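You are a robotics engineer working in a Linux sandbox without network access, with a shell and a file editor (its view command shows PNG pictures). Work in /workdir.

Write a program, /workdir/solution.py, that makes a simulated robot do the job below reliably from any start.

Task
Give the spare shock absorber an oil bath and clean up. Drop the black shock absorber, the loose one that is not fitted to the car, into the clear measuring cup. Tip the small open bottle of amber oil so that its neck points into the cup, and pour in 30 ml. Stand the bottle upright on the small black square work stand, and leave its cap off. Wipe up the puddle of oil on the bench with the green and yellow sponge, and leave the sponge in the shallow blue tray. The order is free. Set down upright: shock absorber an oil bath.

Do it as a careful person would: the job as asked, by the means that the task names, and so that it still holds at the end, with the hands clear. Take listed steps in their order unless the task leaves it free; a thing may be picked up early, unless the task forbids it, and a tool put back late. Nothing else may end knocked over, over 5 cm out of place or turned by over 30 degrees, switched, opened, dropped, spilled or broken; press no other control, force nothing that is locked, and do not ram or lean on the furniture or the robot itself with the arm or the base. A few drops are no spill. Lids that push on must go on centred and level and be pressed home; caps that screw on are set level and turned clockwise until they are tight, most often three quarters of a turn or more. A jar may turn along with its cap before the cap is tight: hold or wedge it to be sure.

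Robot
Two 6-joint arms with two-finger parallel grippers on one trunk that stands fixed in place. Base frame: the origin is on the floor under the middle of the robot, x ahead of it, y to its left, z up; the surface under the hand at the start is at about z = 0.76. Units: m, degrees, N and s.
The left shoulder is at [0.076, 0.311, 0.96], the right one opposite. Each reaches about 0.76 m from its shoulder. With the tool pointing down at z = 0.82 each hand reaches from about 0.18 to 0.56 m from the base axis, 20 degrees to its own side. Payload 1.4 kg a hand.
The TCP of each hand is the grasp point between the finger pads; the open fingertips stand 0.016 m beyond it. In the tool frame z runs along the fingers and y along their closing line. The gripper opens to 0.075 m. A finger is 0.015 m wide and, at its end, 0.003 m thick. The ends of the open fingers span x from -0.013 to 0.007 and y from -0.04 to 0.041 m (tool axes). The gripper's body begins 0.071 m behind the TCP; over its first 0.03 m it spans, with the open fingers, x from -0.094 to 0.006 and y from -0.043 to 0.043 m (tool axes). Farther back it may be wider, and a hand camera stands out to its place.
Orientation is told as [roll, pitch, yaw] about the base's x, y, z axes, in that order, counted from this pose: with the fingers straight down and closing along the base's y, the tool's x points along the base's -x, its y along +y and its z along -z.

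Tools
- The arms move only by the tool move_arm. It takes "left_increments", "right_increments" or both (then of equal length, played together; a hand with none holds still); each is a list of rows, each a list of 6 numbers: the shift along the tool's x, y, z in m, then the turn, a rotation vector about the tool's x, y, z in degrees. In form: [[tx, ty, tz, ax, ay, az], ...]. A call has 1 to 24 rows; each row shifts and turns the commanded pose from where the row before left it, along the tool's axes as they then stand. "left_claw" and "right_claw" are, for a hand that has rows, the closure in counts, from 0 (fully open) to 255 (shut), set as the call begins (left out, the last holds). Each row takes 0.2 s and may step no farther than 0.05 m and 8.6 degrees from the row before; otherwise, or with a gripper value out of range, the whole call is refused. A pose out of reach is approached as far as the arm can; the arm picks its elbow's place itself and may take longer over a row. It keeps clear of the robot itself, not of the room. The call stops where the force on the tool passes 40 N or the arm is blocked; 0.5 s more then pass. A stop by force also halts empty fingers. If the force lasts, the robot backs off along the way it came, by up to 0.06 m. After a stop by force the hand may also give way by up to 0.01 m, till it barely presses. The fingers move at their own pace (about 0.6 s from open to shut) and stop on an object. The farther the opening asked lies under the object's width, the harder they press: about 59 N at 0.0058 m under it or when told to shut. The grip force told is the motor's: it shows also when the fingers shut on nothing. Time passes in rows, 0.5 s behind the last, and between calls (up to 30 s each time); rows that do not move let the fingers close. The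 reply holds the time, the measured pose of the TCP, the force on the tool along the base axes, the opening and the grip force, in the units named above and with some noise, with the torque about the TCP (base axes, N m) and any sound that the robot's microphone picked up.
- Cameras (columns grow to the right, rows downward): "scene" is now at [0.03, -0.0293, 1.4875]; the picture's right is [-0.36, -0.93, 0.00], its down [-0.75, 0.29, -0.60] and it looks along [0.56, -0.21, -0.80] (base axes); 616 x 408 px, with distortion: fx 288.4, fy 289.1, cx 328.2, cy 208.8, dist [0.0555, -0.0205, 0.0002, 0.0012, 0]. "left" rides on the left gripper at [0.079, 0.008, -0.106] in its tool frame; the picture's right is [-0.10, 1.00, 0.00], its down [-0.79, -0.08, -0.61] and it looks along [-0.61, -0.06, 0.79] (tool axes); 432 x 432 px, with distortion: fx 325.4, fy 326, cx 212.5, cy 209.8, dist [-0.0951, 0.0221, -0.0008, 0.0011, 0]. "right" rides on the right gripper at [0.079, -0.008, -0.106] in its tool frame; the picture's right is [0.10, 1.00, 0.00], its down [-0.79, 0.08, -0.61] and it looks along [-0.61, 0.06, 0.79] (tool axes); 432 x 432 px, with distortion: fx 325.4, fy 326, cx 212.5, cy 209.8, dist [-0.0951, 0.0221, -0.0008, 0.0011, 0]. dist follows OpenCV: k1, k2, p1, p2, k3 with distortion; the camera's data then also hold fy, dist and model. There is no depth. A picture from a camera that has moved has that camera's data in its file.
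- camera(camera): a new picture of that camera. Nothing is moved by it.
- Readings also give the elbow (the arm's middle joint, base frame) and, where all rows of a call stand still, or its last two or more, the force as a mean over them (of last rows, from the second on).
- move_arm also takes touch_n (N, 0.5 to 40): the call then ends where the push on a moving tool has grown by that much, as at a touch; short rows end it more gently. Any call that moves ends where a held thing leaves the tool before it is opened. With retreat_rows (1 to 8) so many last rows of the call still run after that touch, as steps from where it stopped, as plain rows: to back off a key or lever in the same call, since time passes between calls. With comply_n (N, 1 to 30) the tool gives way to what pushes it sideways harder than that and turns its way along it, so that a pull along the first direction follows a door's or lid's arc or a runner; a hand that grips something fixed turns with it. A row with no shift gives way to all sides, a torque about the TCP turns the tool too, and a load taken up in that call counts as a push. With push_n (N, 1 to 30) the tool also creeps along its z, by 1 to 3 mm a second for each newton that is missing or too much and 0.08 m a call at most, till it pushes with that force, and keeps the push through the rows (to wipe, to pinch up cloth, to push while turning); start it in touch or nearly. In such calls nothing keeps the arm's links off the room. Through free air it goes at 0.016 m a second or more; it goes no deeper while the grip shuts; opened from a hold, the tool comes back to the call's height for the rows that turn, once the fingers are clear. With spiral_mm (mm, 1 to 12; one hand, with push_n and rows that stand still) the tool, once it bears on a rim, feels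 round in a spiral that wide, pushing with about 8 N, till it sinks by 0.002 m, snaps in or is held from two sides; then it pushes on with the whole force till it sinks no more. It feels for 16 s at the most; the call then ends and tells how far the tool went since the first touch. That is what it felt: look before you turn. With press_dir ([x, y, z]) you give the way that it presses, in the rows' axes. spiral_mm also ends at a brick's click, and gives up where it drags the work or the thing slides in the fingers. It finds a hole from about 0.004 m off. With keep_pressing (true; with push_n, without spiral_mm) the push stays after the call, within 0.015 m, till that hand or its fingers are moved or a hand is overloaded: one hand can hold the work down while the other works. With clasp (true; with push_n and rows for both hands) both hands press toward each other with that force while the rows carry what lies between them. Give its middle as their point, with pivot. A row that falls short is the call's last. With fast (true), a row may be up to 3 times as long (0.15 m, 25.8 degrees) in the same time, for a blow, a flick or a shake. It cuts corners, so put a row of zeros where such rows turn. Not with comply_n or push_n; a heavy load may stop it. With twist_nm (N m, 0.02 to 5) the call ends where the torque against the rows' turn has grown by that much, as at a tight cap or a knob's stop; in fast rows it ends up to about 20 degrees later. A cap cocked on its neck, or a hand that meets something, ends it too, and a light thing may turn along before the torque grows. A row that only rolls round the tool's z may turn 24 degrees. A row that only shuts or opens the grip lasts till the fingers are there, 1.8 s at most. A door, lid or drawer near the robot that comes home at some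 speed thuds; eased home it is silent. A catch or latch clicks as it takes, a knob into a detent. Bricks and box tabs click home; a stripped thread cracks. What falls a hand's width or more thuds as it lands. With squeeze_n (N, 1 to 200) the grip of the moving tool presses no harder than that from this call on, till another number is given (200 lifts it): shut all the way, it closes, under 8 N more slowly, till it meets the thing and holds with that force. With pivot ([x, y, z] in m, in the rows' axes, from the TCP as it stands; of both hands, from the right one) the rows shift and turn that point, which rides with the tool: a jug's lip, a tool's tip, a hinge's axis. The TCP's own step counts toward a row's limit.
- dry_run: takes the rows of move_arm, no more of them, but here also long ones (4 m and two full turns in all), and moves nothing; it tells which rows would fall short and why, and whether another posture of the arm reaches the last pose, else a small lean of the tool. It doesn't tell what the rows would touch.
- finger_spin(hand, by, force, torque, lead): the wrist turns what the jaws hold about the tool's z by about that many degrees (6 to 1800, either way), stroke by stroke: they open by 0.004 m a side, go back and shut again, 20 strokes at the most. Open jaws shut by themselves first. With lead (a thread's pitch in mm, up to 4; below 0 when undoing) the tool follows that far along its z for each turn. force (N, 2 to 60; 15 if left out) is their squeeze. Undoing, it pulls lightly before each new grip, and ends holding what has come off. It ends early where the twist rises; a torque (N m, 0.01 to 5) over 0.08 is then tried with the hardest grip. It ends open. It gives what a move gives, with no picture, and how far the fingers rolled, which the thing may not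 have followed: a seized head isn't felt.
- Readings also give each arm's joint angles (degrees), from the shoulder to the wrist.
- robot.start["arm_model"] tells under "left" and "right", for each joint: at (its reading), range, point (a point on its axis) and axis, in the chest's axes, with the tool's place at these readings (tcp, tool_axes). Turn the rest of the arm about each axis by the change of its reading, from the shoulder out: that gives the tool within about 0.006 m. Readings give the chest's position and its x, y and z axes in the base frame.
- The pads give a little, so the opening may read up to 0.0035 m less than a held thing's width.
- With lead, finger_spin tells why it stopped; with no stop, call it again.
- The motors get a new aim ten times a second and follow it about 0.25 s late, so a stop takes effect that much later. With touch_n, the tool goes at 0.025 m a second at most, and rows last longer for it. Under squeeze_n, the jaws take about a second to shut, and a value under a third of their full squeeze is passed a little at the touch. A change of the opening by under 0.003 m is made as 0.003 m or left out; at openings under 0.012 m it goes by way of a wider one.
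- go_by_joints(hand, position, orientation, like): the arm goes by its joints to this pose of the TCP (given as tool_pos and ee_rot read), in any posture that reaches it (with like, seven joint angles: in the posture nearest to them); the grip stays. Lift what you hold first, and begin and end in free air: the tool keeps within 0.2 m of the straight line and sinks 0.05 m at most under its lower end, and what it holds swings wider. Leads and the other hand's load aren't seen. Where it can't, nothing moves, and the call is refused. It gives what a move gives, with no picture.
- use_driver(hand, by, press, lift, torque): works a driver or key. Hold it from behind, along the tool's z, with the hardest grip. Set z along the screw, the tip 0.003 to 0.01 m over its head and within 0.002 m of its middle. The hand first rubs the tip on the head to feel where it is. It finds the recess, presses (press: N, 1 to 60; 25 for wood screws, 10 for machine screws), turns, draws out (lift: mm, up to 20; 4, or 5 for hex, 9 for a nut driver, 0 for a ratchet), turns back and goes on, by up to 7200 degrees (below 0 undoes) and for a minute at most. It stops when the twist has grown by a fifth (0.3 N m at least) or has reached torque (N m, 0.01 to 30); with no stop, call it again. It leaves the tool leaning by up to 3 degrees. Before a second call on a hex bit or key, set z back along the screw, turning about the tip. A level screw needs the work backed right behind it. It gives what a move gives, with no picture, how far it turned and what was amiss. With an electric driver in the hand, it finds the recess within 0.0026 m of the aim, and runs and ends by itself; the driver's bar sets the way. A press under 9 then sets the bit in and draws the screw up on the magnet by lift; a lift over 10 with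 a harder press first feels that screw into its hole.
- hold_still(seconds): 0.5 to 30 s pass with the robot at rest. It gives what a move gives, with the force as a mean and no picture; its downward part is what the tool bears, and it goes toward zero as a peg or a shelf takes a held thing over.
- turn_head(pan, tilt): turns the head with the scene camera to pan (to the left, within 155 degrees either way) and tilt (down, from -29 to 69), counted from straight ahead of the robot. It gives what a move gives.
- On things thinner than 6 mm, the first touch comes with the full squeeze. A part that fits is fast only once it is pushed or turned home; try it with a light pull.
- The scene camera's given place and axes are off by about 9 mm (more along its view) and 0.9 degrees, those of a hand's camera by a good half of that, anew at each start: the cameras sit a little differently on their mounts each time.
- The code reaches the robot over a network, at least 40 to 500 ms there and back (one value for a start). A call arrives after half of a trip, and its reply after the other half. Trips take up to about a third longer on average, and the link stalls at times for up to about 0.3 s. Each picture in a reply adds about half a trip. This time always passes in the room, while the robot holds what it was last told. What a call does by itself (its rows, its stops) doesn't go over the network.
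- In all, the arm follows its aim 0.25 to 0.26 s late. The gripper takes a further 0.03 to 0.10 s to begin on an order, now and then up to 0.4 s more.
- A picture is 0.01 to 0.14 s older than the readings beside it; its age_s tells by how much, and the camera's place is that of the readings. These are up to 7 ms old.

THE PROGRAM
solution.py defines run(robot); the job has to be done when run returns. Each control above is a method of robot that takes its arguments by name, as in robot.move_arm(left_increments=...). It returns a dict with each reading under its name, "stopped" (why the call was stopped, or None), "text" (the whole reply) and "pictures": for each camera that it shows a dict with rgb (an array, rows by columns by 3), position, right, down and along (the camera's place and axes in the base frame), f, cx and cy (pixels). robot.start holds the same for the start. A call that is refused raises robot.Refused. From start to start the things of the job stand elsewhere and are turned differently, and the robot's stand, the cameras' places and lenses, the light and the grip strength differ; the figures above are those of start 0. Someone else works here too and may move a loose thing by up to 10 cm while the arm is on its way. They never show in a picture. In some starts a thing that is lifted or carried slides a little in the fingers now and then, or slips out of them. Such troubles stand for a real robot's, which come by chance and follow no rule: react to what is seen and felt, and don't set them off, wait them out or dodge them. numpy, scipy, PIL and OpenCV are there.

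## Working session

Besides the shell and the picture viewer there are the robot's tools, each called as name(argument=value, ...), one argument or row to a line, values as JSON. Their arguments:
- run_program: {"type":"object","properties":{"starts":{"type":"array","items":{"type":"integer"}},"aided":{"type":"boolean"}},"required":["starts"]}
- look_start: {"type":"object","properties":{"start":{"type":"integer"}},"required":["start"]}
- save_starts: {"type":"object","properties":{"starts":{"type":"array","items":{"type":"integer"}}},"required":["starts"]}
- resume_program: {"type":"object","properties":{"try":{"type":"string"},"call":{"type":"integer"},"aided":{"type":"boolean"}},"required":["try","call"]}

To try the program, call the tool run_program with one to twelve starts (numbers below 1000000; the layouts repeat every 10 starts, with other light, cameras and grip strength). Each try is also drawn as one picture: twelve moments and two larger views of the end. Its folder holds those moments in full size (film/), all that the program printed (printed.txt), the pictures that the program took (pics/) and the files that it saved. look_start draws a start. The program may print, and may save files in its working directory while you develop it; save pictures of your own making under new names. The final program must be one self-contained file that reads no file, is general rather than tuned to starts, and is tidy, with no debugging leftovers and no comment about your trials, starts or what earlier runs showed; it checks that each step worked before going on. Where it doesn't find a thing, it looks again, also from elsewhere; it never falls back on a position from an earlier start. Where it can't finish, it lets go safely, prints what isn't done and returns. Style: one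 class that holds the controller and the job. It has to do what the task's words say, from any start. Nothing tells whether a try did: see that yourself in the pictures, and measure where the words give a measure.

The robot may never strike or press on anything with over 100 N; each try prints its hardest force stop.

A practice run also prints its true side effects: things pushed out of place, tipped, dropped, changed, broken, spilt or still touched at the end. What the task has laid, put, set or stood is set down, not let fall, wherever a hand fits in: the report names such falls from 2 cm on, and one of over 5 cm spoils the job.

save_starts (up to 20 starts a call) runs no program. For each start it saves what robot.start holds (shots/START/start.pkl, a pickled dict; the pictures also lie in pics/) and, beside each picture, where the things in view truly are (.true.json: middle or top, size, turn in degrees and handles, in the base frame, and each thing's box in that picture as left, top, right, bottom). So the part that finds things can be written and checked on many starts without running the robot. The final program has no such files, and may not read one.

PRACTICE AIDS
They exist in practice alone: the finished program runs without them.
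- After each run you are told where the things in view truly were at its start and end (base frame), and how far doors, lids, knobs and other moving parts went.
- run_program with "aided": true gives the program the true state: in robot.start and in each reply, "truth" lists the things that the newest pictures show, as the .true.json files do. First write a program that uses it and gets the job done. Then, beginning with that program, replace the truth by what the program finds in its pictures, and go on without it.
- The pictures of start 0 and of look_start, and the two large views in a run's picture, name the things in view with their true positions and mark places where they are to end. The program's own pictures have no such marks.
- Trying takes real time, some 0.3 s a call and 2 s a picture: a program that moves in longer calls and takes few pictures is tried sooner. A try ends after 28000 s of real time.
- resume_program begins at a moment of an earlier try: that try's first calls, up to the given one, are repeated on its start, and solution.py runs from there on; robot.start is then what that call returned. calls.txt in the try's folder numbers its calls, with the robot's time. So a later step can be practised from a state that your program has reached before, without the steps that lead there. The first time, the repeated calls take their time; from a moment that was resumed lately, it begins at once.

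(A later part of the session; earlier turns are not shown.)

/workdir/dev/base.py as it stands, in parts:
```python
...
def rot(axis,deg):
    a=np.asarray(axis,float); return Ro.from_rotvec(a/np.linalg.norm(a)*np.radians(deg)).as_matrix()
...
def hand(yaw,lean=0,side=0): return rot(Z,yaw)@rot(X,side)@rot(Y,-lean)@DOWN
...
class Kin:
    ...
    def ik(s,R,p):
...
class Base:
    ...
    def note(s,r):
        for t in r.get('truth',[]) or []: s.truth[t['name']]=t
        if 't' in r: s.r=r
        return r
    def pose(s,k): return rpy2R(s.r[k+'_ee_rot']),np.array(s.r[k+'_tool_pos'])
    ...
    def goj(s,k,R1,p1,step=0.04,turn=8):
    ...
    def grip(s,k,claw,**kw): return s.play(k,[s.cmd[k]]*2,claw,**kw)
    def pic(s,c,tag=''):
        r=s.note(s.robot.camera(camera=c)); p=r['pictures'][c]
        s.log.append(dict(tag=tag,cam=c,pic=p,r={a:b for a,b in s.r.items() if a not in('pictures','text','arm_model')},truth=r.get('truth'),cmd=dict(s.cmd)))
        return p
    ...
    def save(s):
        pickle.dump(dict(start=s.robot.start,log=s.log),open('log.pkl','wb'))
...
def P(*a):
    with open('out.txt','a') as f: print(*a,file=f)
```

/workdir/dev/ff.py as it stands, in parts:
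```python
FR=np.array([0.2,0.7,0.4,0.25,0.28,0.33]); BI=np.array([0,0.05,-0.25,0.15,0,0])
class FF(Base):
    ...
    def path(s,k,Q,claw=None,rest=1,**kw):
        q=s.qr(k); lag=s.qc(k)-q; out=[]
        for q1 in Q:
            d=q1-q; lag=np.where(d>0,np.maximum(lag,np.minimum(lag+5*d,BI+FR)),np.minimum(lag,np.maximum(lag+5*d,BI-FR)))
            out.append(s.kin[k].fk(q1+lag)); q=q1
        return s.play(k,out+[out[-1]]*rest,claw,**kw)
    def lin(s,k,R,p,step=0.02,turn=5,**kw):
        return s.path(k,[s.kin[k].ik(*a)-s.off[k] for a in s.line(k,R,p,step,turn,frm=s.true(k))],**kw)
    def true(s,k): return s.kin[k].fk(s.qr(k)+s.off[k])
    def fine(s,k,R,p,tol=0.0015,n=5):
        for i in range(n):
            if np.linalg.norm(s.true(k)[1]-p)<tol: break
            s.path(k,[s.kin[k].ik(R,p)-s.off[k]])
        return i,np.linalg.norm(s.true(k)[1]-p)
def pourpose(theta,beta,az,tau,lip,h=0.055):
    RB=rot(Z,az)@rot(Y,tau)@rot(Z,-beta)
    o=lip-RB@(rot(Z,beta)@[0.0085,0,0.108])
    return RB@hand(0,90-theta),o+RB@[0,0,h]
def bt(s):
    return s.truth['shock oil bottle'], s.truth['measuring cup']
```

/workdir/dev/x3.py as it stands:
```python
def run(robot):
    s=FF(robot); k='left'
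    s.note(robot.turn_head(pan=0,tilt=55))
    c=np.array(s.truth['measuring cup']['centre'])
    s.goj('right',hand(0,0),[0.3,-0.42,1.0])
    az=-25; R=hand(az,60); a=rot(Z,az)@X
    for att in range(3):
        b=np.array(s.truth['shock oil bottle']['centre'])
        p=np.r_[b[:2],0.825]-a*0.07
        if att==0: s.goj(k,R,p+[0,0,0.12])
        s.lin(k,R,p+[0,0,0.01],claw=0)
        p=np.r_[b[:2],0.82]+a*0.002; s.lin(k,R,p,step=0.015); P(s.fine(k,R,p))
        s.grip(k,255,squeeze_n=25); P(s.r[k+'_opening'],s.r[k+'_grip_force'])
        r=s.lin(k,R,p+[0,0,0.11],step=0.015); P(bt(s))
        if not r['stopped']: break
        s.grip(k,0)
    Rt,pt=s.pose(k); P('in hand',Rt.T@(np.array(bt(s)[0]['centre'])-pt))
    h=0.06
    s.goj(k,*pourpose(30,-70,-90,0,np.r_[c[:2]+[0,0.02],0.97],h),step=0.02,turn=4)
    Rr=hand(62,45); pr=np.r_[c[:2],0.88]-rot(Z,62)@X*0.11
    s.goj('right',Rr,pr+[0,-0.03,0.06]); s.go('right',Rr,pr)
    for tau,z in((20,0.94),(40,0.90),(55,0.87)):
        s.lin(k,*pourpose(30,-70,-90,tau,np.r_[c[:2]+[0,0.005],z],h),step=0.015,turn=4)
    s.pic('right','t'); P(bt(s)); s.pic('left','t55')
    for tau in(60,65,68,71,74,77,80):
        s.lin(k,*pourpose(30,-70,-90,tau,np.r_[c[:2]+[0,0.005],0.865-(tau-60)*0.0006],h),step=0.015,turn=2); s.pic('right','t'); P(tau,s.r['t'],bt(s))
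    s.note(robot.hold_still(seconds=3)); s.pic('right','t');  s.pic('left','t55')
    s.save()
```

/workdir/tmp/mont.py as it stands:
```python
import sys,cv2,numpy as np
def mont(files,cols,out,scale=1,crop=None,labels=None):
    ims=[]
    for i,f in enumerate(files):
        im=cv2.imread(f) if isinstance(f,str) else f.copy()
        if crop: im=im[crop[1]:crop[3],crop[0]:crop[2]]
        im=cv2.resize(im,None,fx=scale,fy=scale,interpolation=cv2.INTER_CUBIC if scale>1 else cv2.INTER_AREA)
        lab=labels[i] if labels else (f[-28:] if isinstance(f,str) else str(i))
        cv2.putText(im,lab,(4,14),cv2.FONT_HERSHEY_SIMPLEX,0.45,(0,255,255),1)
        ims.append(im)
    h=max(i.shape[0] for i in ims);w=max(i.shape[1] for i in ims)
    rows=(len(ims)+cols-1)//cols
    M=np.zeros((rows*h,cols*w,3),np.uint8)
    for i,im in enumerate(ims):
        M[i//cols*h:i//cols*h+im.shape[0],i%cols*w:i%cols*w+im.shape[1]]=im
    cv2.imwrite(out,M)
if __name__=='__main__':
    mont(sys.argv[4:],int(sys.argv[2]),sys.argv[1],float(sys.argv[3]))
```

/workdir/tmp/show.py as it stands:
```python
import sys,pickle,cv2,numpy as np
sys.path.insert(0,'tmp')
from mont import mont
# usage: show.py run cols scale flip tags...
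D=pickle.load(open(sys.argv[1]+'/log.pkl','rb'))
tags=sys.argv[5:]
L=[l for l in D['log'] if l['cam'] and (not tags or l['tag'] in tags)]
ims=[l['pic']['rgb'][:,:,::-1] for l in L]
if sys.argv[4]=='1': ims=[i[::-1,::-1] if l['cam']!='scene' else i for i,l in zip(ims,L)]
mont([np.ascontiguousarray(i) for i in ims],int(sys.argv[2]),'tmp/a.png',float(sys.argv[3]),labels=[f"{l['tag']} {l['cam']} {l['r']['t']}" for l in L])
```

resume_program(
  try="runs/008_start0",
  call=22,
)

```text
start 0: the program ran to its end; ended at 46 s after 0 calls; force stops 0; side effects: shock oil tipped; shock oil is still touched; sponge was laid on the spill, not wiped over it; picture: runs/009_start0/film.png
truly, at the start (base frame, m): shock absorber middle [0.368, 0.114, 0.768], turned 28.0 degrees; measuring cup middle [0.504, 0.145, 0.79], turned 62.0 degrees; shock oil bottle middle [0.584, -0.058, 0.814], turned -125.0 degrees; car work stand top [0.62, 0.1, 0.81], turned 180.0 degrees; sponge middle [0.422, -0.133, 0.776]; parts tray middle [0.564, -0.188, 0.77], turned 76.0 degrees; battery pack middle [0.655, -0.17, 0.771], turned -94.0 degrees; electric motor middle [0.755, -0.32, 0.787], turned -90.0 degrees; battery pack middle [0.725, -0.16, 0.771], turned -87.0 degrees; electric motor middle [0.755, -0.38, 0.787], turned -90.0 degrees; oil bottle cap middle [0.66, -0.02, 0.768], turned -90.0 degrees; charger mode dial middle [0.831, -0.235, 0.81], turned to 0.0 degrees (shut 0.0, open 120.0); soldering iron middle [0.75, -0.538, 0.794], turned -90.0 degrees
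truly, at the end (base frame, m): shock absorber middle [0.368, 0.114, 0.768], turned 28.0 degrees; measuring cup middle [0.504, 0.145, 0.79], turned 62.0 degrees; shock oil bottle middle [0.502, 0.2, 0.85], turned -137.0 degrees; car work stand top [0.62, 0.1, 0.81], turned 180.0 degrees; sponge middle [0.422, -0.133, 0.776]; car work stand middle [0.62, 0.1, 0.785], turned -90.0 degrees; oil bottle cap middle [0.66, -0.02, 0.768], turned -90.0 degrees; front suspension arm middle [0.801, 0.188, 0.782], turned to -0.0 degrees (shut 0.0, open 6.0); front right car wheel middle [0.806, 0.223, 0.793], turned to -0.0 degrees (shut 0.0, open 360.0); front suspension arm middle [0.795, 0.109, 0.782], turned to -0.0 degrees (shut 0.0, open 6.0); right steering hub middle [0.809, 0.207, 0.792], turned to -0.0 degrees (shut -18.0, open 18.0); front left car wheel middle [0.794, 0.074, 0.793], turned to -0.0 degrees (shut 0.0, open 360.0); battery pack middle [0.725, -0.16, 0.771], turned -87.0 degrees; kitchen scale tare button middle [0.639, 0.53, 0.779], slid to -0.0 (shut 0.0, open 0.002); model car chassis middle [0.915, 0.146, 0.817], turned -90.0 degrees; carbon fibre sheet middle [0.929, 0.135, 0.76], turned -90.0 degrees
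truly, parts that move: charger mode dial turns from 0 (shut) to 120 (open) degrees: 0 at the start, 0 to 0 on the way, 0 at the end; front left car wheel turns from 0 (shut) to 360 (open) degrees: -0 at the start, -0 to -0 on the way, -0 at the end; front suspension arm turns from 0 (shut) to 6 (open) degrees: -0 at the start, -0 to -0 on the way, -0 at the end; front suspension arm turns from 0 (shut) to 6 (open) degrees: -0 at the start, -0 to -0 on the way, -0 at the end; front right car wheel turns from 0 (shut) to 360 (open) degrees: -0 at the start, -0 to -0 on the way, -0 at the end; kitchen scale tare button slides from 0 (shut) to 2 (open) mm: -0 at the start, -0 to -0 on the way, -0 at the end; right steering hub turns from -18 (shut) to 18 (open) degrees: -0 at the start, -0 to -0 on the way, -0 at the end
```

```bash
cd /workdir; cat runs/009_start0/out.txt
```

```text
['t: 45.5', 'left_tool_pos: [0.5031, 0.19, 0.8554]', 'left_ee_rot: [50.2, -27.3, -57.3]', 'left_contact_force: [-2.7, 2.3, -0.2]', 'left_ft_torque: [-0.06, 0.03, -0.02]', 'left_opening: 0.042', 'left_grip_force: 22.8', 'left_joint angles: [27.3, 26.3, 0.0, 122.0, -16.6, 121.2, -31.2]', 'left_elbow: [0.1821, 0.2372, 1.1972]', 'right_tool_pos: [0.4554, 0.046, 0.8794]', 'right_ee_rot: [0.4, -44.9, 62.0]', 'right_contact_force: [0.5, -0.6, 1.7]', 'right_ft_torque: [-0.04, 0.06, 0.05]', 'right_opening: 0.075', 'right_grip_force: 0.0', 'right_joint angles: [37.1, 33.2, 0.0, 93.4, 11.5, 72.4, -18.2]', 'right_elbow: [0.191, -0.201, 1.1812]', "left joints allow a turn about the tool's z of: [0.0, -150.0]", 'head pan, tilt: [0.1, 55.1]']
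[ 27.3  26.3 122.  -16.6 121.2 -31.2] [ 37.1  33.2  93.4  11.5  72.4 -18.2]
```

```bash
cd /workdir; sed -i 's/pr=np.r_\[c\[:2\],0.88\]-rot(Z,62)@X\*0.11/pr=np.r_[c[:2],0.88]-rot(Z,62)@X*0.19/' dev/x3.py; cat dev/base.py dev/ff.py dev/x3.py > solution.py
```

```text
(no output)
```

run_program(
  starts=[0],
  aided=true,
)

```text
start 0: the program ran to its end; ended at 46 s after 32 calls; force stops 0; side effects: shock oil tipped; shock oil is still touched; sponge was laid on the spill, not wiped over it; picture: runs/010_start0/film.png
truly, at the start (base frame, m): shock absorber middle [0.368, 0.114, 0.768], turned 28.0 degrees; measuring cup middle [0.504, 0.145, 0.79], turned 62.0 degrees; shock oil bottle middle [0.584, -0.058, 0.814], turned -125.0 degrees; car work stand top [0.62, 0.1, 0.81], turned 180.0 degrees; sponge middle [0.422, -0.133, 0.776]; parts tray middle [0.564, -0.188, 0.77], turned 76.0 degrees; battery pack middle [0.655, -0.17, 0.771], turned -94.0 degrees; electric motor middle [0.755, -0.32, 0.787], turned -90.0 degrees; battery pack middle [0.725, -0.16, 0.771], turned -87.0 degrees; electric motor middle [0.755, -0.38, 0.787], turned -90.0 degrees; oil bottle cap middle [0.66, -0.02, 0.768], turned -90.0 degrees; charger mode dial middle [0.831, -0.235, 0.81], turned to 0.0 degrees (shut 0.0, open 120.0); soldering iron middle [0.75, -0.538, 0.794], turned -90.0 degrees
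truly, at the end (base frame, m): shock absorber middle [0.368, 0.114, 0.768], turned 28.0 degrees; measuring cup middle [0.504, 0.145, 0.79], turned 62.0 degrees; shock oil bottle middle [0.504, 0.209, 0.849], turned -162.0 degrees; car work stand top [0.62, 0.1, 0.81], turned 180.0 degrees; sponge middle [0.422, -0.133, 0.776]; car work stand middle [0.62, 0.1, 0.785], turned -90.0 degrees; oil bottle cap middle [0.66, -0.02, 0.768], turned -90.0 degrees; front suspension arm middle [0.801, 0.188, 0.782], turned to -0.0 degrees (shut 0.0, open 6.0); battery pack middle [0.655, -0.17, 0.771], turned -94.0 degrees; front right car wheel middle [0.806, 0.223, 0.793], turned to -0.0 degrees (shut 0.0, open 360.0); right steering hub middle [0.809, 0.207, 0.792], turned to -0.0 degrees (shut -18.0, open 18.0); front suspension arm middle [0.795, 0.109, 0.782], turned to -0.0 degrees (shut 0.0, open 6.0); left steering hub middle [0.8, 0.09, 0.792], turned to -0.0 degrees (shut -18.0, open 18.0); front left car wheel middle [0.794, 0.074, 0.793], turned to -0.0 degrees (shut 0.0, open 360.0); kitchen scale tare button middle [0.639, 0.53, 0.779], slid to -0.0 (shut 0.0, open 0.002); battery pack middle [0.725, -0.16, 0.771], turned -87.0 degrees
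truly, parts that move: charger mode dial turns from 0 (shut) to 120 (open) degrees: 0 at the start, 0 to 0 on the way, 0 at the end; front left car wheel turns from 0 (shut) to 360 (open) degrees: -0 at the start, -0 to -0 on the way, -0 at the end; front suspension arm turns from 0 (shut) to 6 (open) degrees: -0 at the start, -0 to -0 on the way, -0 at the end; front suspension arm turns from 0 (shut) to 6 (open) degrees: -0 at the start, -0 to -0 on the way, -0 at the end; front right car wheel turns from 0 (shut) to 360 (open) degrees: -0 at the start, -0 to -0 on the way, -0 at the end; kitchen scale tare button slides from 0 (shut) to 2 (open) mm: -0 at the start, -0 to -0 on the way, -0 at the end; right steering hub turns from -18 (shut) to 18 (open) degrees: -0 at the start, -0 to -0 on the way, -0 at the end; left steering hub turns from -18 (shut) to 18 (open) degrees: -0 at the start, -0 to -0 on the way, -0 at the end
```

```bash
cd /workdir; cat runs/010_start0/out.txt | sed "s/'size': \[[^]]*\], //g; s/'name'[^,]*,//g; s/'foot_top_z': \[[^]]*\]//g" | tail -9;  python3 tmp/show.py runs/010_start0 4 1 1
```

```text
in hand [0.0063 0.0014 0.0017]
({ 'centre': [0.505, 0.201, 0.845], 'yaw': -134.0, 'tilt': 54, }, { 'centre': [0.504, 0.145, 0.79], 'yaw': 62.0, 'tilt': 0, })
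60 32.4 ({ 'centre': [0.506, 0.202, 0.845], 'yaw': -138.0, 'tilt': 59, }, { 'centre': [0.504, 0.145, 0.79], 'yaw': 62.0, 'tilt': 0, })
65 34.1 ({ 'centre': [0.506, 0.205, 0.846], 'yaw': -142.0, 'tilt': 63, }, { 'centre': [0.504, 0.145, 0.79], 'yaw': 62.0, 'tilt': 0, })
68 35.7 ({ 'centre': [0.506, 0.205, 0.847], 'yaw': -145.0, 'tilt': 67, }, { 'centre': [0.504, 0.145, 0.79], 'yaw': 62.0, 'tilt': 0, })
71 37.3 ({ 'centre': [0.503, 0.208, 0.846], 'yaw': -149.0, 'tilt': 70, }, { 'centre': [0.504, 0.145, 0.79], 'yaw': 62.0, 'tilt': 0, })
74 38.8 ({ 'centre': [0.505, 0.208, 0.848], 'yaw': -153.0, 'tilt': 73, }, { 'centre': [0.504, 0.145, 0.79], 'yaw': 62.0, 'tilt': 0, })
77 40.4 ({ 'centre': [0.506, 0.207, 0.85], 'yaw': -157.0, 'tilt': 76, }, { 'centre': [0.504, 0.145, 0.79], 'yaw': 62.0, 'tilt': 0, })
80 42.0 ({ 'centre': [0.504, 0.209, 0.85], 'yaw': -162.0, 'tilt': 79, }, { 'centre': [0.504, 0.145, 0.79], 'yaw': 62.0, 'tilt': 0, })
```

View /workdir/tmp/a.png

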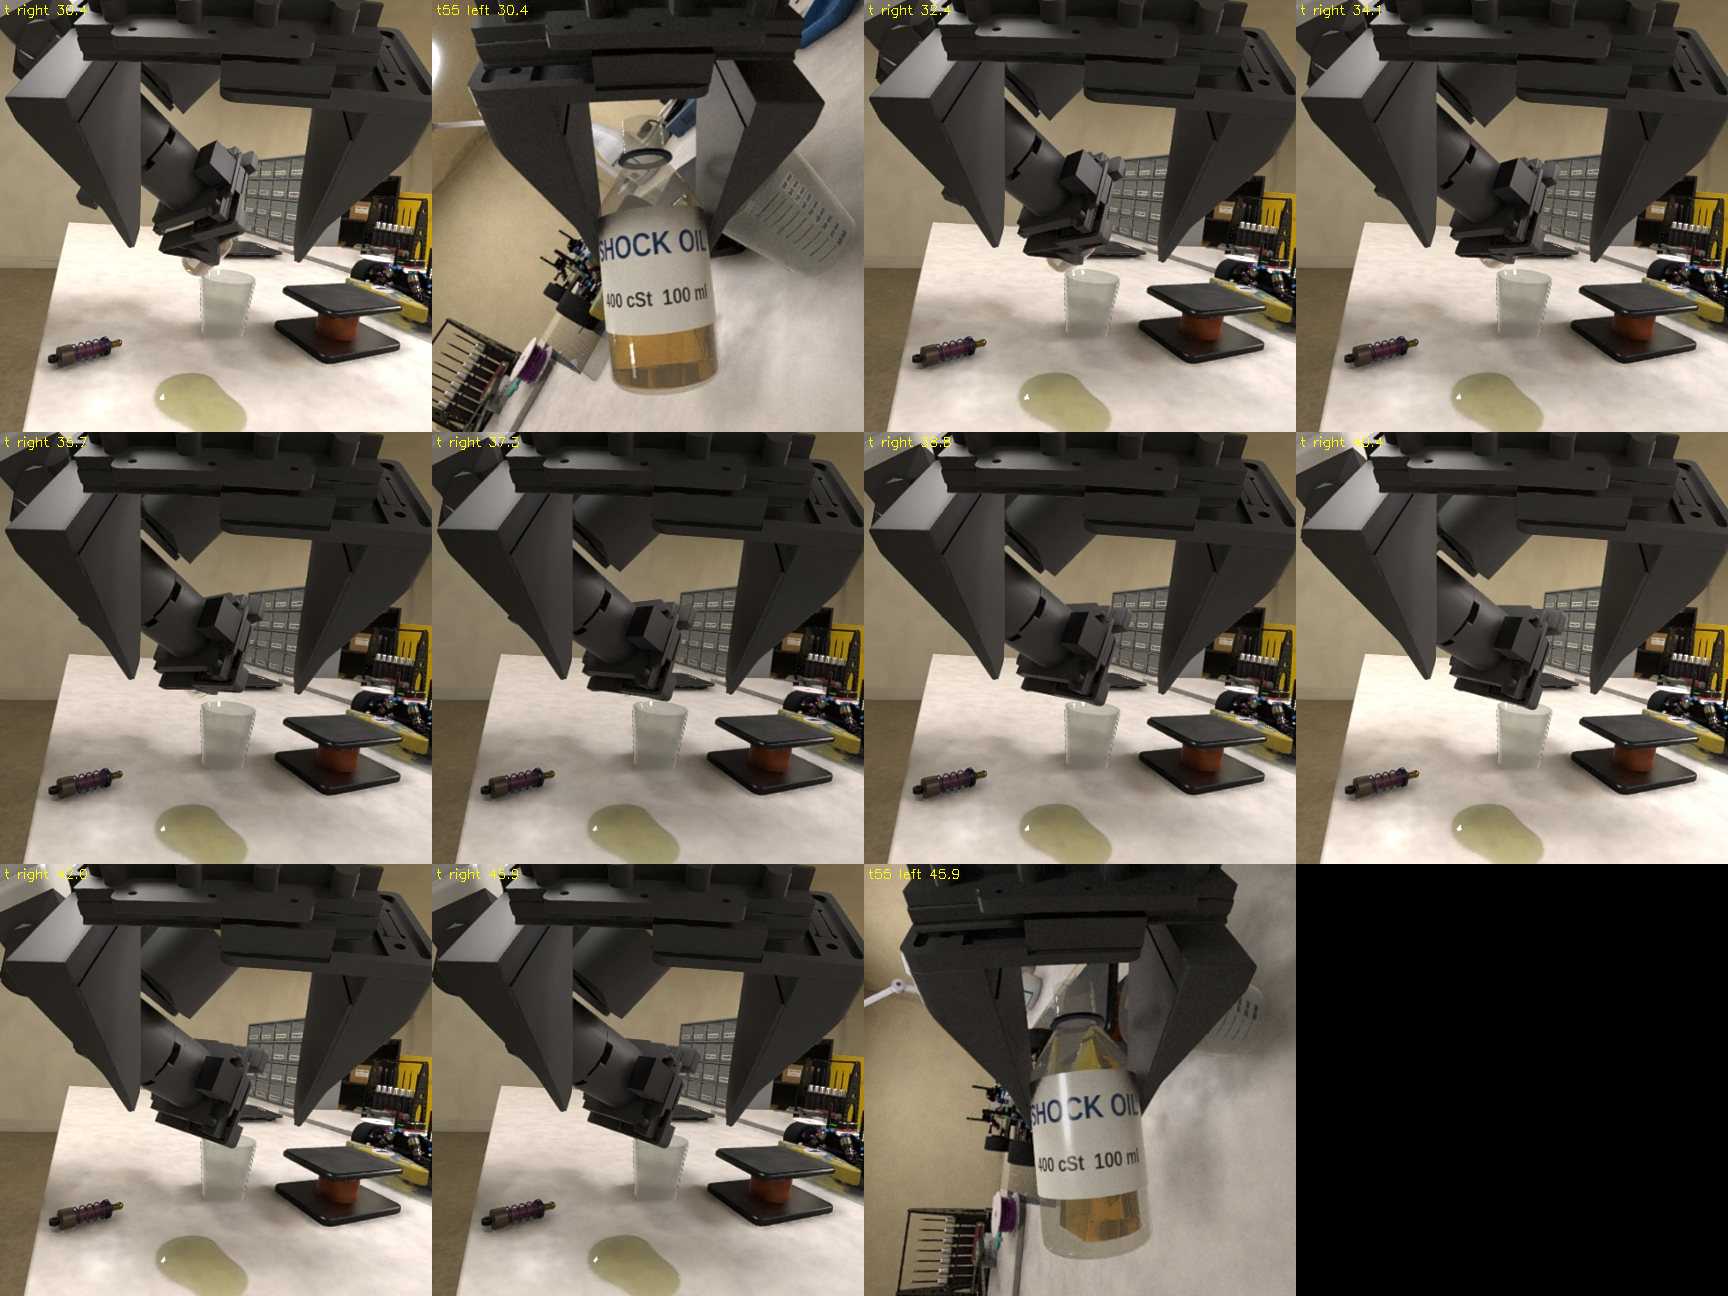

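```bash
cd /workdir; cat > dev/x4.py <<'E'
def run(robot):
    s=FF(robot); k='left'; h=0.06
    s.note(robot.camera(camera='left'))
    c=np.array([0.504,0.145])
    for tau in(83,86,89,92,95):
        s.lin(k,*pourpose(30,-70,-90,tau,np.r_[c[:2]+[0,0.005],0.862],h),step=0.015,turn=2); s.pic('right','t'); P(tau,s.r['t'],bt(s))
        s.note(robot.hold_still(seconds=2)); s.pic('right','t')
    s.pic('left','t55')
    s.lin(k,*pourpose(30,-70,-90,45,np.r_[c[:2]+[0,0.005],0.88],h),step=0.015,turn=5); s.pic('left','t')
    s.save()
E
cat dev/base.py dev/ff.py dev/x4.py > solution.py; tail -5 runs/010_start0/calls.txt
```

```text
28 42.0 s move_arm
29 42.1 s camera
30 45.9 s hold_still
31 46.1 s camera
32 46.3 s camera
```

resume_program(
  try="runs/010_start0",
  call=30,
  aided=true,
)

```text
start 0: the program ran to its end; ended at 72 s after 24 calls; force stops 0; side effects: shock oil tipped; shock oil is still touched; sponge was laid on the spill, not wiped over it; picture: runs/011_start0/film.png
truly, at the start (base frame, m): shock absorber middle [0.368, 0.114, 0.768], turned 28.0 degrees; measuring cup middle [0.504, 0.145, 0.79], turned 62.0 degrees; shock oil bottle middle [0.584, -0.058, 0.814], turned -125.0 degrees; car work stand top [0.62, 0.1, 0.81], turned 180.0 degrees; sponge middle [0.422, -0.133, 0.776]; parts tray middle [0.564, -0.188, 0.77], turned 76.0 degrees; battery pack middle [0.655, -0.17, 0.771], turned -94.0 degrees; electric motor middle [0.755, -0.32, 0.787], turned -90.0 degrees; battery pack middle [0.725, -0.16, 0.771], turned -87.0 degrees; electric motor middle [0.755, -0.38, 0.787], turned -90.0 degrees; oil bottle cap middle [0.66, -0.02, 0.768], turned -90.0 degrees; charger mode dial middle [0.831, -0.235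, 0.81], turned to 0.0 degrees (shut 0.0, open 120.0); soldering iron middle [0.75, -0.538, 0.794], turned -90.0 degrees
truly, at the end (base frame, m): shock absorber middle [0.368, 0.114, 0.768], turned 28.0 degrees; measuring cup middle [0.504, 0.145, 0.79], turned 62.0 degrees; shock oil bottle middle [0.502, 0.193, 0.847], turned -129.0 degrees; car work stand top [0.62, 0.1, 0.81], turned 180.0 degrees; sponge middle [0.422, -0.133, 0.776]; parts tray middle [0.564, -0.188, 0.77], turned 76.0 degrees; car work stand middle [0.62, 0.1, 0.785], turned -90.0 degrees; oil bottle cap middle [0.66, -0.02, 0.768], turned -90.0 degrees; front suspension arm middle [0.801, 0.188, 0.782], turned to -0.0 degrees (shut 0.0, open 6.0); battery pack middle [0.655, -0.17, 0.771], turned -94.0 degrees; front right car wheel middle [0.806, 0.223, 0.793], turned to -0.0 degrees (shut 0.0, open 360.0); front suspension arm middle [0.795, 0.109, 0.782], turned to -0.0 degrees (shut 0.0, open 6.0); right steering hub middle [0.809, 0.207, 0.792], turned to -0.0 degrees (shut -18.0, open 18.0); front left car wheel middle [0.794, 0.074, 0.793], turned to -0.0 degrees (shut 0.0, open 360.0); battery pack middle [0.725, -0.16, 0.771], turned -87.0 degrees; kitchen scale tare button middle [0.639, 0.53, 0.779], slid to -0.0 (shut 0.0, open 0.002)
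truly, parts that move: charger mode dial turns from 0 (shut) to 120 (open) degrees: 0 at the start, 0 to 0 on the way, 0 at the end; front left car wheel turns from 0 (shut) to 360 (open) degrees: -0 at the start, -0 to -0 on the way, -0 at the end; front suspension arm turns from 0 (shut) to 6 (open) degrees: -0 at the start, -0 to -0 on the way, -0 at the end; front suspension arm turns from 0 (shut) to 6 (open) degrees: -0 at the start, -0 to -0 on the way, -0 at the end; front right car wheel turns from 0 (shut) to 360 (open) degrees: -0 at the start, -0 to -0 on the way, -0 at the end; kitchen scale tare button slides from 0 (shut) to 2 (open) mm: -0 at the start, -0 to -0 on the way, -0 at the end; right steering hub turns from -18 (shut) to 18 (open) degrees: -0 at the start, -0 to -0 on the way, -0 at the end; left steering hub turns from -18 (shut) to 18 (open) degrees: -0 at the start, -0 to -0 on the way, -0 at the end
```

```bash
cd /workdir; cat runs/011_start0/out.txt | sed "s/'size': \[[^]]*\], //g; s/'name'[^,]*,//g; s/'foot_top_z': \[[^]]*\]//g" | tail -9; python3 - <<'E'
import sys,pickle,cv2,numpy as np
sys.path.insert(0,'tmp')
from mont import mont
D=pickle.load(open('runs/011_start0/log.pkl','rb'))
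ims=[];lab=[]
for l in D['log']:
    im=np.ascontiguousarray(l['pic']['rgb'][::-1,::-1,::-1])
    ims.append(cv2.resize(im[220:350,160:290],None,fx=3,fy=3,interpolation=cv2.INTER_CUBIC) if l['cam']=='right' else cv2.resize(im,(390,390))); lab.append(str(l['r']['t']))
mont(ims,4,'tmp/a.png',1,labels=lab)
E
```

```text
83 47.4 ({ 'centre': [0.504, 0.208, 0.86], 'yaw': -168.0, 'tilt': 83, }, { 'centre': [0.504, 0.145, 0.79], 'yaw': 62.0, 'tilt': 0, })
86 51.9 ({ 'centre': [0.505, 0.207, 0.869], 'yaw': -171.0, 'tilt': 85, }, { 'centre': [0.504, 0.145, 0.79], 'yaw': 62.0, 'tilt': 0, })
89 56.4 ({ 'centre': [0.506, 0.207, 0.868], 'yaw': -178.0, 'tilt': 89, }, { 'centre': [0.504, 0.145, 0.79], 'yaw': 62.0, 'tilt': 0, })
92 60.9 ({ 'centre': [0.506, 0.205, 0.877], 'yaw': 176.0, 'tilt': 92, }, { 'centre': [0.504, 0.145, 0.79], 'yaw': 62.0, 'tilt': 0, })
95 65.4 ({ 'centre': [0.503, 0.209, 0.872], 'yaw': 170.0, 'tilt': 95, }, { 'centre': [0.504, 0.145, 0.79], 'yaw': 62.0, 'tilt': 0, })
```

View /workdir/tmp/a.png

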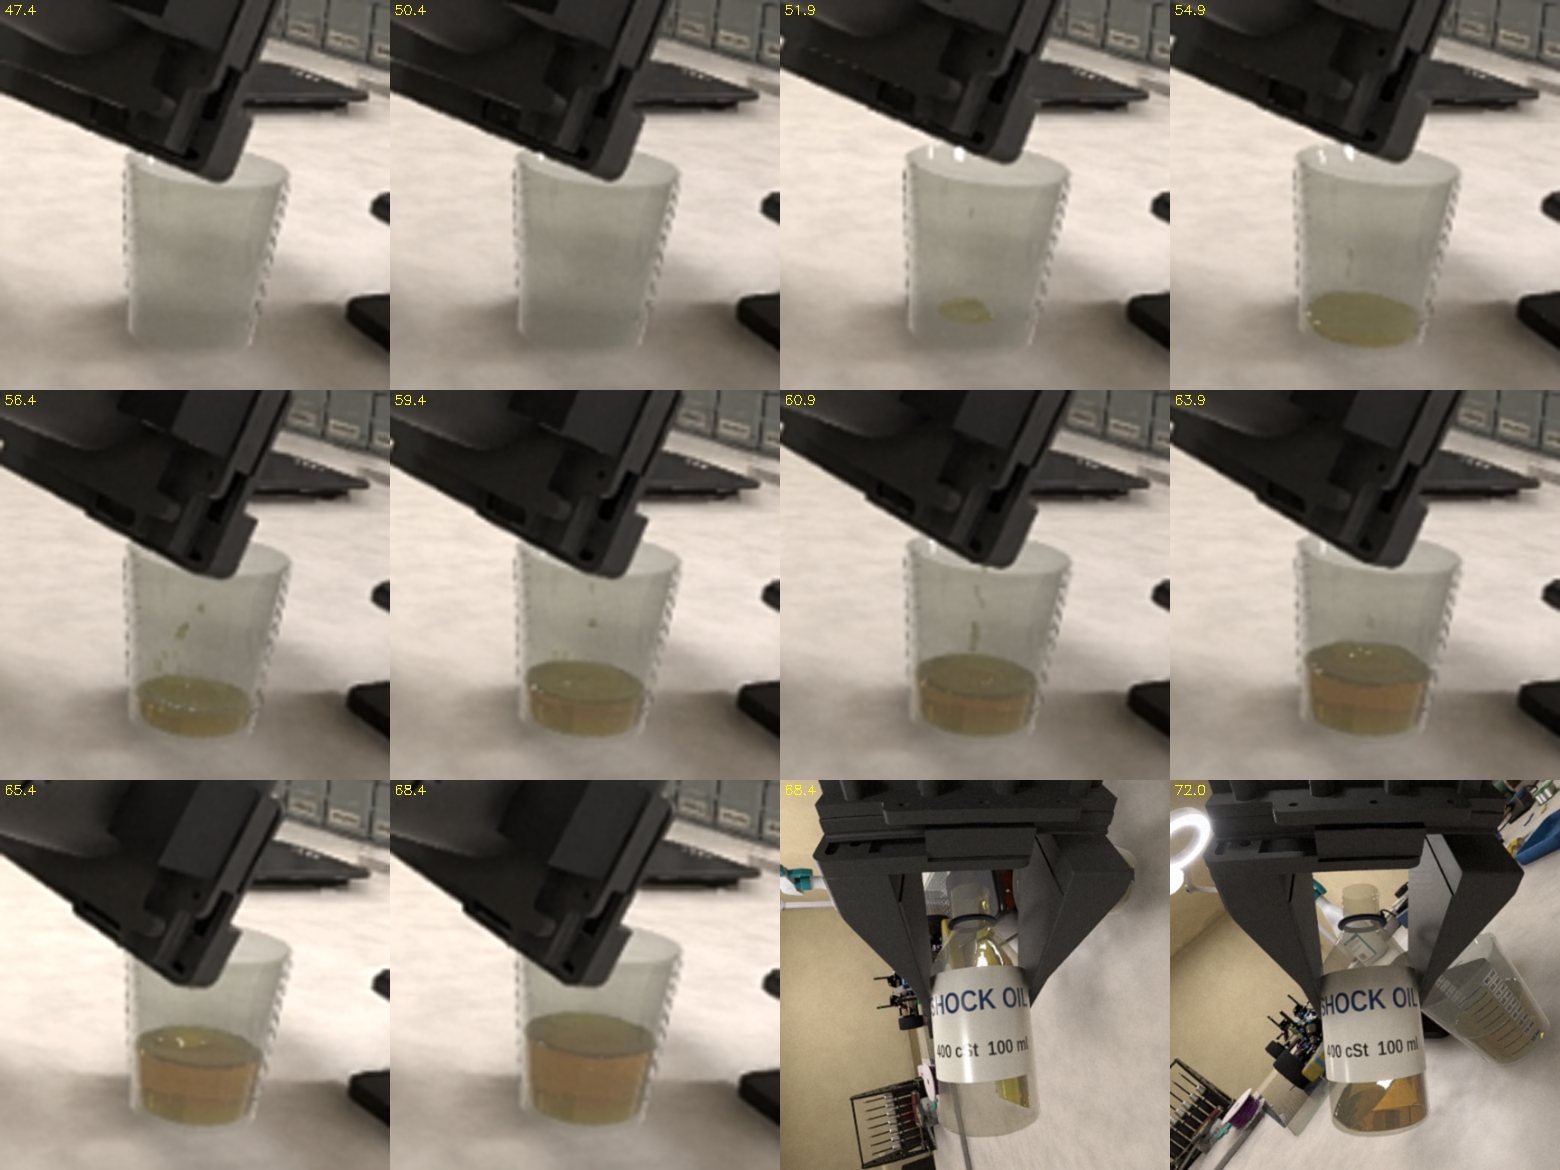

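save_starts(
  starts=[20,21,22,23,24,25,26,27,28,29,30,31,32,33,34,35,36,37,38,39],
)

```text
shots/20: start.pkl, pics/000_scene.true.json, pics/000_right.true.json, pics/000_left.true.json
shots/21: start.pkl, pics/000_scene.true.json, pics/000_right.true.json, pics/000_left.true.json
shots/22: start.pkl, pics/000_scene.true.json, pics/000_right.true.json, pics/000_left.true.json
shots/23: start.pkl, pics/000_scene.true.json, pics/000_right.true.json, pics/000_left.true.json
shots/24: start.pkl, pics/000_scene.true.json, pics/000_right.true.json, pics/000_left.true.json
shots/25: start.pkl, pics/000_scene.true.json, pics/000_right.true.json, pics/000_left.true.json
shots/26: start.pkl, pics/000_scene.true.json, pics/000_right.true.json, pics/000_left.true.json
shots/27: start.pkl, pics/000_scene.true.json, pics/000_right.true.json, pics/000_left.true.json
shots/28: start.pkl, pics/000_scene.true.json, pics/000_right.true.json, pics/000_left.true.json
shots/29: start.pkl, pics/000_scene.true.json, pics/000_right.true.json, pics/000_left.true.json
shots/30: start.pkl, pics/000_scene.true.json, pics/000_right.true.json, pics/000_left.true.json
shots/31: start.pkl, pics/000_scene.true.json, pics/000_right.true.json, pics/000_left.true.json
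shots/32: start.pkl, pics/000_scene.true.json, pics/000_right.true.json, pics/000_left.true.json
shots/33: start.pkl, pics/000_scene.true.json, pics/000_right.true.json, pics/000_left.true.json
shots/34: start.pkl, pics/000_scene.true.json, pics/000_right.true.json, pics/000_left.true.json
shots/35: start.pkl, pics/000_scene.true.json, pics/000_right.true.json, pics/000_left.true.json
shots/36: start.pkl, pics/000_scene.true.json, pics/000_right.true.json, pics/000_left.true.json
shots/37: start.pkl, pics/000_scene.true.json, pics/000_right.true.json, pics/000_left.true.json
shots/38: start.pkl, pics/000_scene.true.json, pics/000_right.true.json, pics/000_left.true.json
shots/39: start.pkl, pics/000_scene.true.json, pics/000_right.true.json, pics/000_left.true.json
```

save_starts(
  starts=[40,41,42,43,44,45,46,47,48,49,50,51,52,53,54,55,56,57,58,59],
)

```text
shots/40: start.pkl, pics/000_scene.true.json, pics/000_right.true.json, pics/000_left.true.json
shots/41: start.pkl, pics/000_scene.true.json, pics/000_right.true.json, pics/000_left.true.json
shots/42: start.pkl, pics/000_scene.true.json, pics/000_right.true.json, pics/000_left.true.json
shots/43: start.pkl, pics/000_scene.true.json, pics/000_right.true.json, pics/000_left.true.json
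shots/44: start.pkl, pics/000_scene.true.json, pics/000_right.true.json, pics/000_left.true.json
shots/45: start.pkl, pics/000_scene.true.json, pics/000_right.true.json, pics/000_left.true.json
shots/46: start.pkl, pics/000_scene.true.json, pics/000_right.true.json, pics/000_left.true.json
shots/47: start.pkl, pics/000_scene.true.json, pics/000_right.true.json, pics/000_left.true.json
shots/48: start.pkl, pics/000_scene.true.json, pics/000_right.true.json, pics/000_left.true.json
shots/49: start.pkl, pics/000_scene.true.json, pics/000_right.true.json, pics/000_left.true.json
shots/50: start.pkl, pics/000_scene.true.json, pics/000_right.true.json, pics/000_left.true.json
shots/51: start.pkl, pics/000_scene.true.json, pics/000_right.true.json, pics/000_left.true.json
shots/52: start.pkl, pics/000_scene.true.json, pics/000_right.true.json, pics/000_left.true.json
shots/53: start.pkl, pics/000_scene.true.json, pics/000_right.true.json, pics/000_left.true.json
shots/54: start.pkl, pics/000_scene.true.json, pics/000_right.true.json, pics/000_left.true.json
shots/55: start.pkl, pics/000_scene.true.json, pics/000_right.true.json, pics/000_left.true.json
shots/56: start.pkl, pics/000_scene.true.json, pics/000_right.true.json, pics/000_left.true.json
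shots/57: start.pkl, pics/000_scene.true.json, pics/000_right.true.json, pics/000_left.true.json
shots/58: start.pkl, pics/000_scene.true.json, pics/000_right.true.json, pics/000_left.true.json
shots/59: start.pkl, pics/000_scene.true.json, pics/000_right.true.json, pics/000_left.true.json
```

```bash
cd /workdir; ls dev tmp runs; cat > tmp/util.py <<'E'
import json,pickle,numpy as np,cv2,sys
sys.path.insert(0,'/workdir/tmp')
from mont import mont
def things(s):
    T={}
    for c in ['scene','left','right']:
        for t in json.load(open(f'/workdir/shots/{s%10}/pics/000_{c}.true.json'))['things']: T.setdefault(t['name'],t)
    return T
def shot(s): return pickle.load(open(f'/workdir/shots/{s}/start.pkl','rb'))
def proj(P,pic,R=None,t=None):
    if R is None: R=np.array([pic['right'],pic['down'],pic['along']]).T; t=pic['position']
    c=(np.asarray(P,float)-t)@R; x=c[...,0]/c[...,2]; y=c[...,1]/c[...,2]; r=x*x+y*y
    k1,k2,p1,p2,k3=pic['dist']; g=1+k1*r+k2*r*r+k3*r**3
    return np.stack([pic['cx']+pic['f']*(x*g+2*p1*x*y+p2*(r+2*x*x)),pic['cy']+pic['fy']*(y*g+p1*(r+2*y*y)+2*p2*x*y)],-1)
def topview(pic,z=0.76,x=(0.28,0.82),y=(-0.42,0.42),res=0.002):
    xs=np.arange(x[1],x[0],-res); ys=np.arange(y[1],y[0],-res)
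    G=np.stack([*np.meshgrid(xs,ys,indexing='ij'),np.full((len(xs),len(ys)),z)],-1)
    uv=proj(G,pic).astype(np.float32)
    return cv2.remap(pic['rgb'],uv[...,0],uv[...,1],cv2.INTER_LINEAR),G
E
python3 - <<'E'
exec(open('tmp/util.py').read())
ims=[]
for s in range(10):
    out=[]
    for st in range(s,60,10):
        pic=shot(st)['pictures']['scene']; im,G=topview(pic)
        f=im.astype(float); b=f.sum(2)>300; w=np.median(f[b],0); f=f/w
        y=((f[...,0]+f[...,1])/2-f[...,2]>0.13)&(f[...,1]>0.6)&(f[...,1]>f[...,0]*0.97)
        n,lab,S,C=cv2.connectedComponentsWithStats(y.astype(np.uint8))
        for i in range(1,n):
            p=G[lab==i].mean(0)
            if 450<S[i,4]<1200 and p[0]<0.65: out.append(np.r_[p[:2],S[i,4]*4])
        if st==s+10*(1 if s in(3,4,6) else 0): ims.append(im[:,:,::-1].copy())
    print(s,np.median(out,0).round(3),len(out))
mont(ims,4,'tmp/a.png',1)
E
```

```text
dev:
base.py
ff.py
x1.py
x2.py
x3.py
x4.py
x5.py

runs:
002_start0
003_start0
004_start0
005_start0
006_start0
007_start1
008_start0
009_start0
010_start0
011_start0

tmp:
a.png
b.png
e1.py
e2.py
e3.py
e3b.py
e4.py
mont.py
show.py
0 [4.420e-01 4.500e-02 2.036e+03] 5
1 [4.930e-01 9.300e-02 1.992e+03] 6
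2 [4.900e-01 5.000e-02 2.046e+03] 6
3 [4.330e-01 3.700e-02 2.276e+03] 6
4 [5.430e-01 2.000e-03 1.888e+03] 3
5 [5.430e-01 9.900e-02 1.944e+03] 4
6 [ 5.420e-01 -1.500e-02  2.004e+03] 2
7 [4.410e-01 4.700e-02 2.108e+03] 6
8 [4.410e-01 9.600e-02 2.184e+03] 5
9 [ 4.860e-01 -5.000e-03  2.134e+03] 6
```

View /workdir/tmp/a.png

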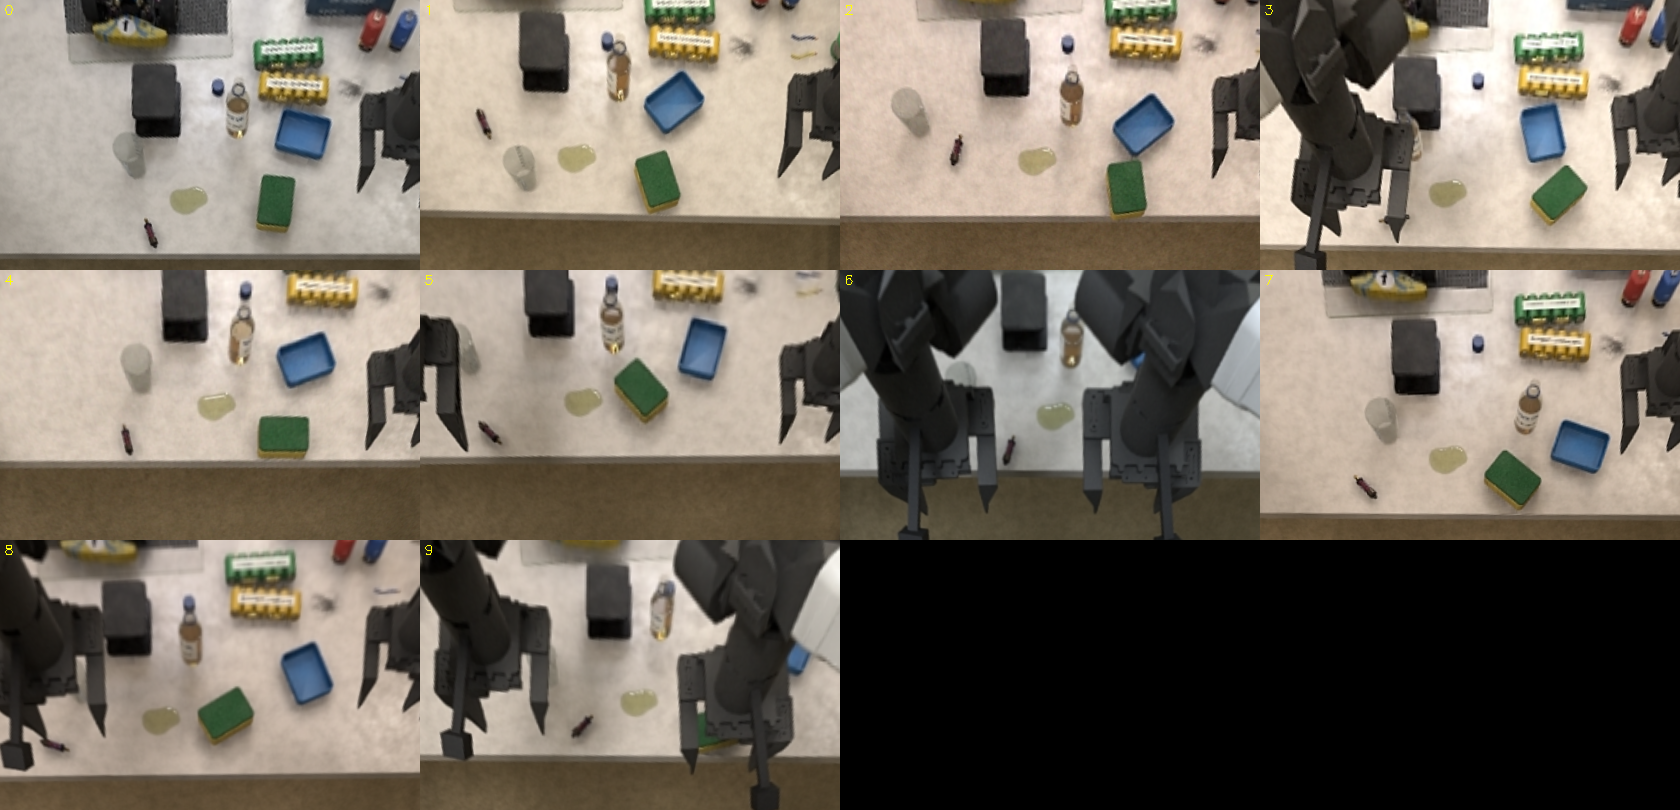

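```bash
cd /workdir; cat > dev/x6.py <<'E'
def run(robot):
    s=FF(robot); var={-21.1:0,-9.0:1}.get(robot.start['head pan, tilt'][0],2); P('var',var)
    def st(tag,k,n):
        t=s.truth[n]; R,p=s.pose(k)
        P(tag,s.r['t'],p,s.r[k+'_opening'],s.r[k+'_grip_force'],s.r[k+'_contact_force'],t['centre'],t.get('tilt'),t.get('yaw'),t.get('foot_top_z',t.get('top_z')),s.r['stopped'])
    s.goj('left',hand(0,0),[0.25,0.5,1.03]); s.goj('right',hand(0,0),[0.25,-0.5,1.03])
    s.note(robot.turn_head(pan=0,tilt=55)); s.pic('scene','scene')
    k='left'; n='shock absorber'; t=s.truth[n]; c=np.array(t['centre']); a=rot(Z,28)@X; R=hand(28,-15)
    p=c+a*0.012; s.goj(k,R,p+[0,0,0.11]); s.pic(k,'shock')
    s.lin(k,R,p+[0,0,0.035]); s.fine(k,R,p+[0,0,0.035]); s.pic(k,'shock'); st('above',k,n)
    s.lin(k,R,p+[0,0,-0.012],step=0.004,touch_n=[4,6,8][var],claw=90); st('touch',k,n); s.pic(k,'shock')
    R1,p1=s.pose(k); s.lin(k,R1,p1+[0,0,0.002]); st('back',k,n)
    s.grip(k,255,squeeze_n=20); st('grip',k,n)
    s.lin(k,R1,p1+[0,0,0.12]); st('lift',k,n); s.pic(k,'shock')
    cup=np.array(s.truth['measuring cup']['centre']); R=hand(-20,57); p=np.r_[cup[:2],0.89]; s.goj(k,R,p); s.fine(k,R,p); st('over',k,n); s.pic(k,'shock')
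    d=cup-np.array(s.truth[n]['centre']); p=s.pose(k)[1]+[d[0],d[1],d[2]+0.010]
    s.lin(k,R,p+[0,0,0.05]); s.fine(k,R,p+[0,0,0.05]); s.lin(k,R,p,step=0.008); st('in',k,n); s.pic(k,'shock')
    s.grip(k,160); st('open',k,n); s.lin(k,R,p+[-0.01,0,0.07]); st('away',k,n); s.pic(k,'shock'); P(s.truth['measuring cup'])
    s.goj(k,hand(-70,30),[0.37,0.27,0.93])
    k='right'; n='sponge'; c=np.array(s.truth[n]['centre']); R=hand(-6,20)
    p=np.r_[c[:2],0.87]; s.goj(k,R,p); s.pic(k,'sponge')
    p=np.r_[c[:2]-[0,0.004],0.788]; s.lin(k,R,p,step=0.015); s.fine(k,R,p); st('at',k,n)
    s.grip(k,[90,110,130][var]); s.grip(k,[90,110,130][var]); st('grip',k,n); z=s.pose(k)[1][2]
    s.lin(k,R,p+[0,0,0.05]); st('lift',k,n); s.pic(k,'sponge')
    zz=z-[0.0,0.003,0.006][var]
    for i,(a,b) in enumerate((([0.44,-0.02],[0.44,0.07]),([0.44,0.07],[0.44,0.0]),([0.41,0.045],[0.47,0.045]))):
        s.lin(k,R,np.r_[a,z+0.04]); s.lin(k,R,np.r_[a,zz],step=0.01); s.fine(k,R,np.r_[a,zz],n=2); st('down',k,n)
        s.lin(k,R,np.r_[b,zz],step=0.01); st('wiped',k,n)
        s.lin(k,R,np.r_[b,z+0.06]); s.pic('left','wipe')
    t=s.truth['parts tray']; c=np.array(t['centre']); R=hand(76,20); p=np.r_[c[:2],0.88]; P(s.kin[k].ik(R,p),s.kin[k].ik(R,p-[0,0,0.09]))
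    s.goj(k,R,p); s.pic(k,'tray'); s.pic('scene','end')
    d=c-np.array(s.truth[n]['centre']); p=s.pose(k)[1]+[d[0],d[1],d[2]+0.009]
    s.lin(k,R,p+[0,0,0.03]); s.fine(k,R,p+[0,0,0.03]); st('over',k,n); s.pic(k,'tray'); s.lin(k,R,p,step=0.008); st('in',k,n); s.grip(k,30); s.lin(k,R,p+[0,0,0.08]); st('away',k,n); s.pic(k,'tray')
    P(s.truth['parts tray']); s.save()
E
cat dev/base.py dev/ff.py dev/x6.py > solution.py; python3 -c "
exec(open('tmp/util.py').read()); print([shot(s)['head pan, tilt'] for s in (0,10,20)])"
```

```text
[[-21.1, 53.3], [-9.0, 54.8], [-1.1, 60.3]]
```

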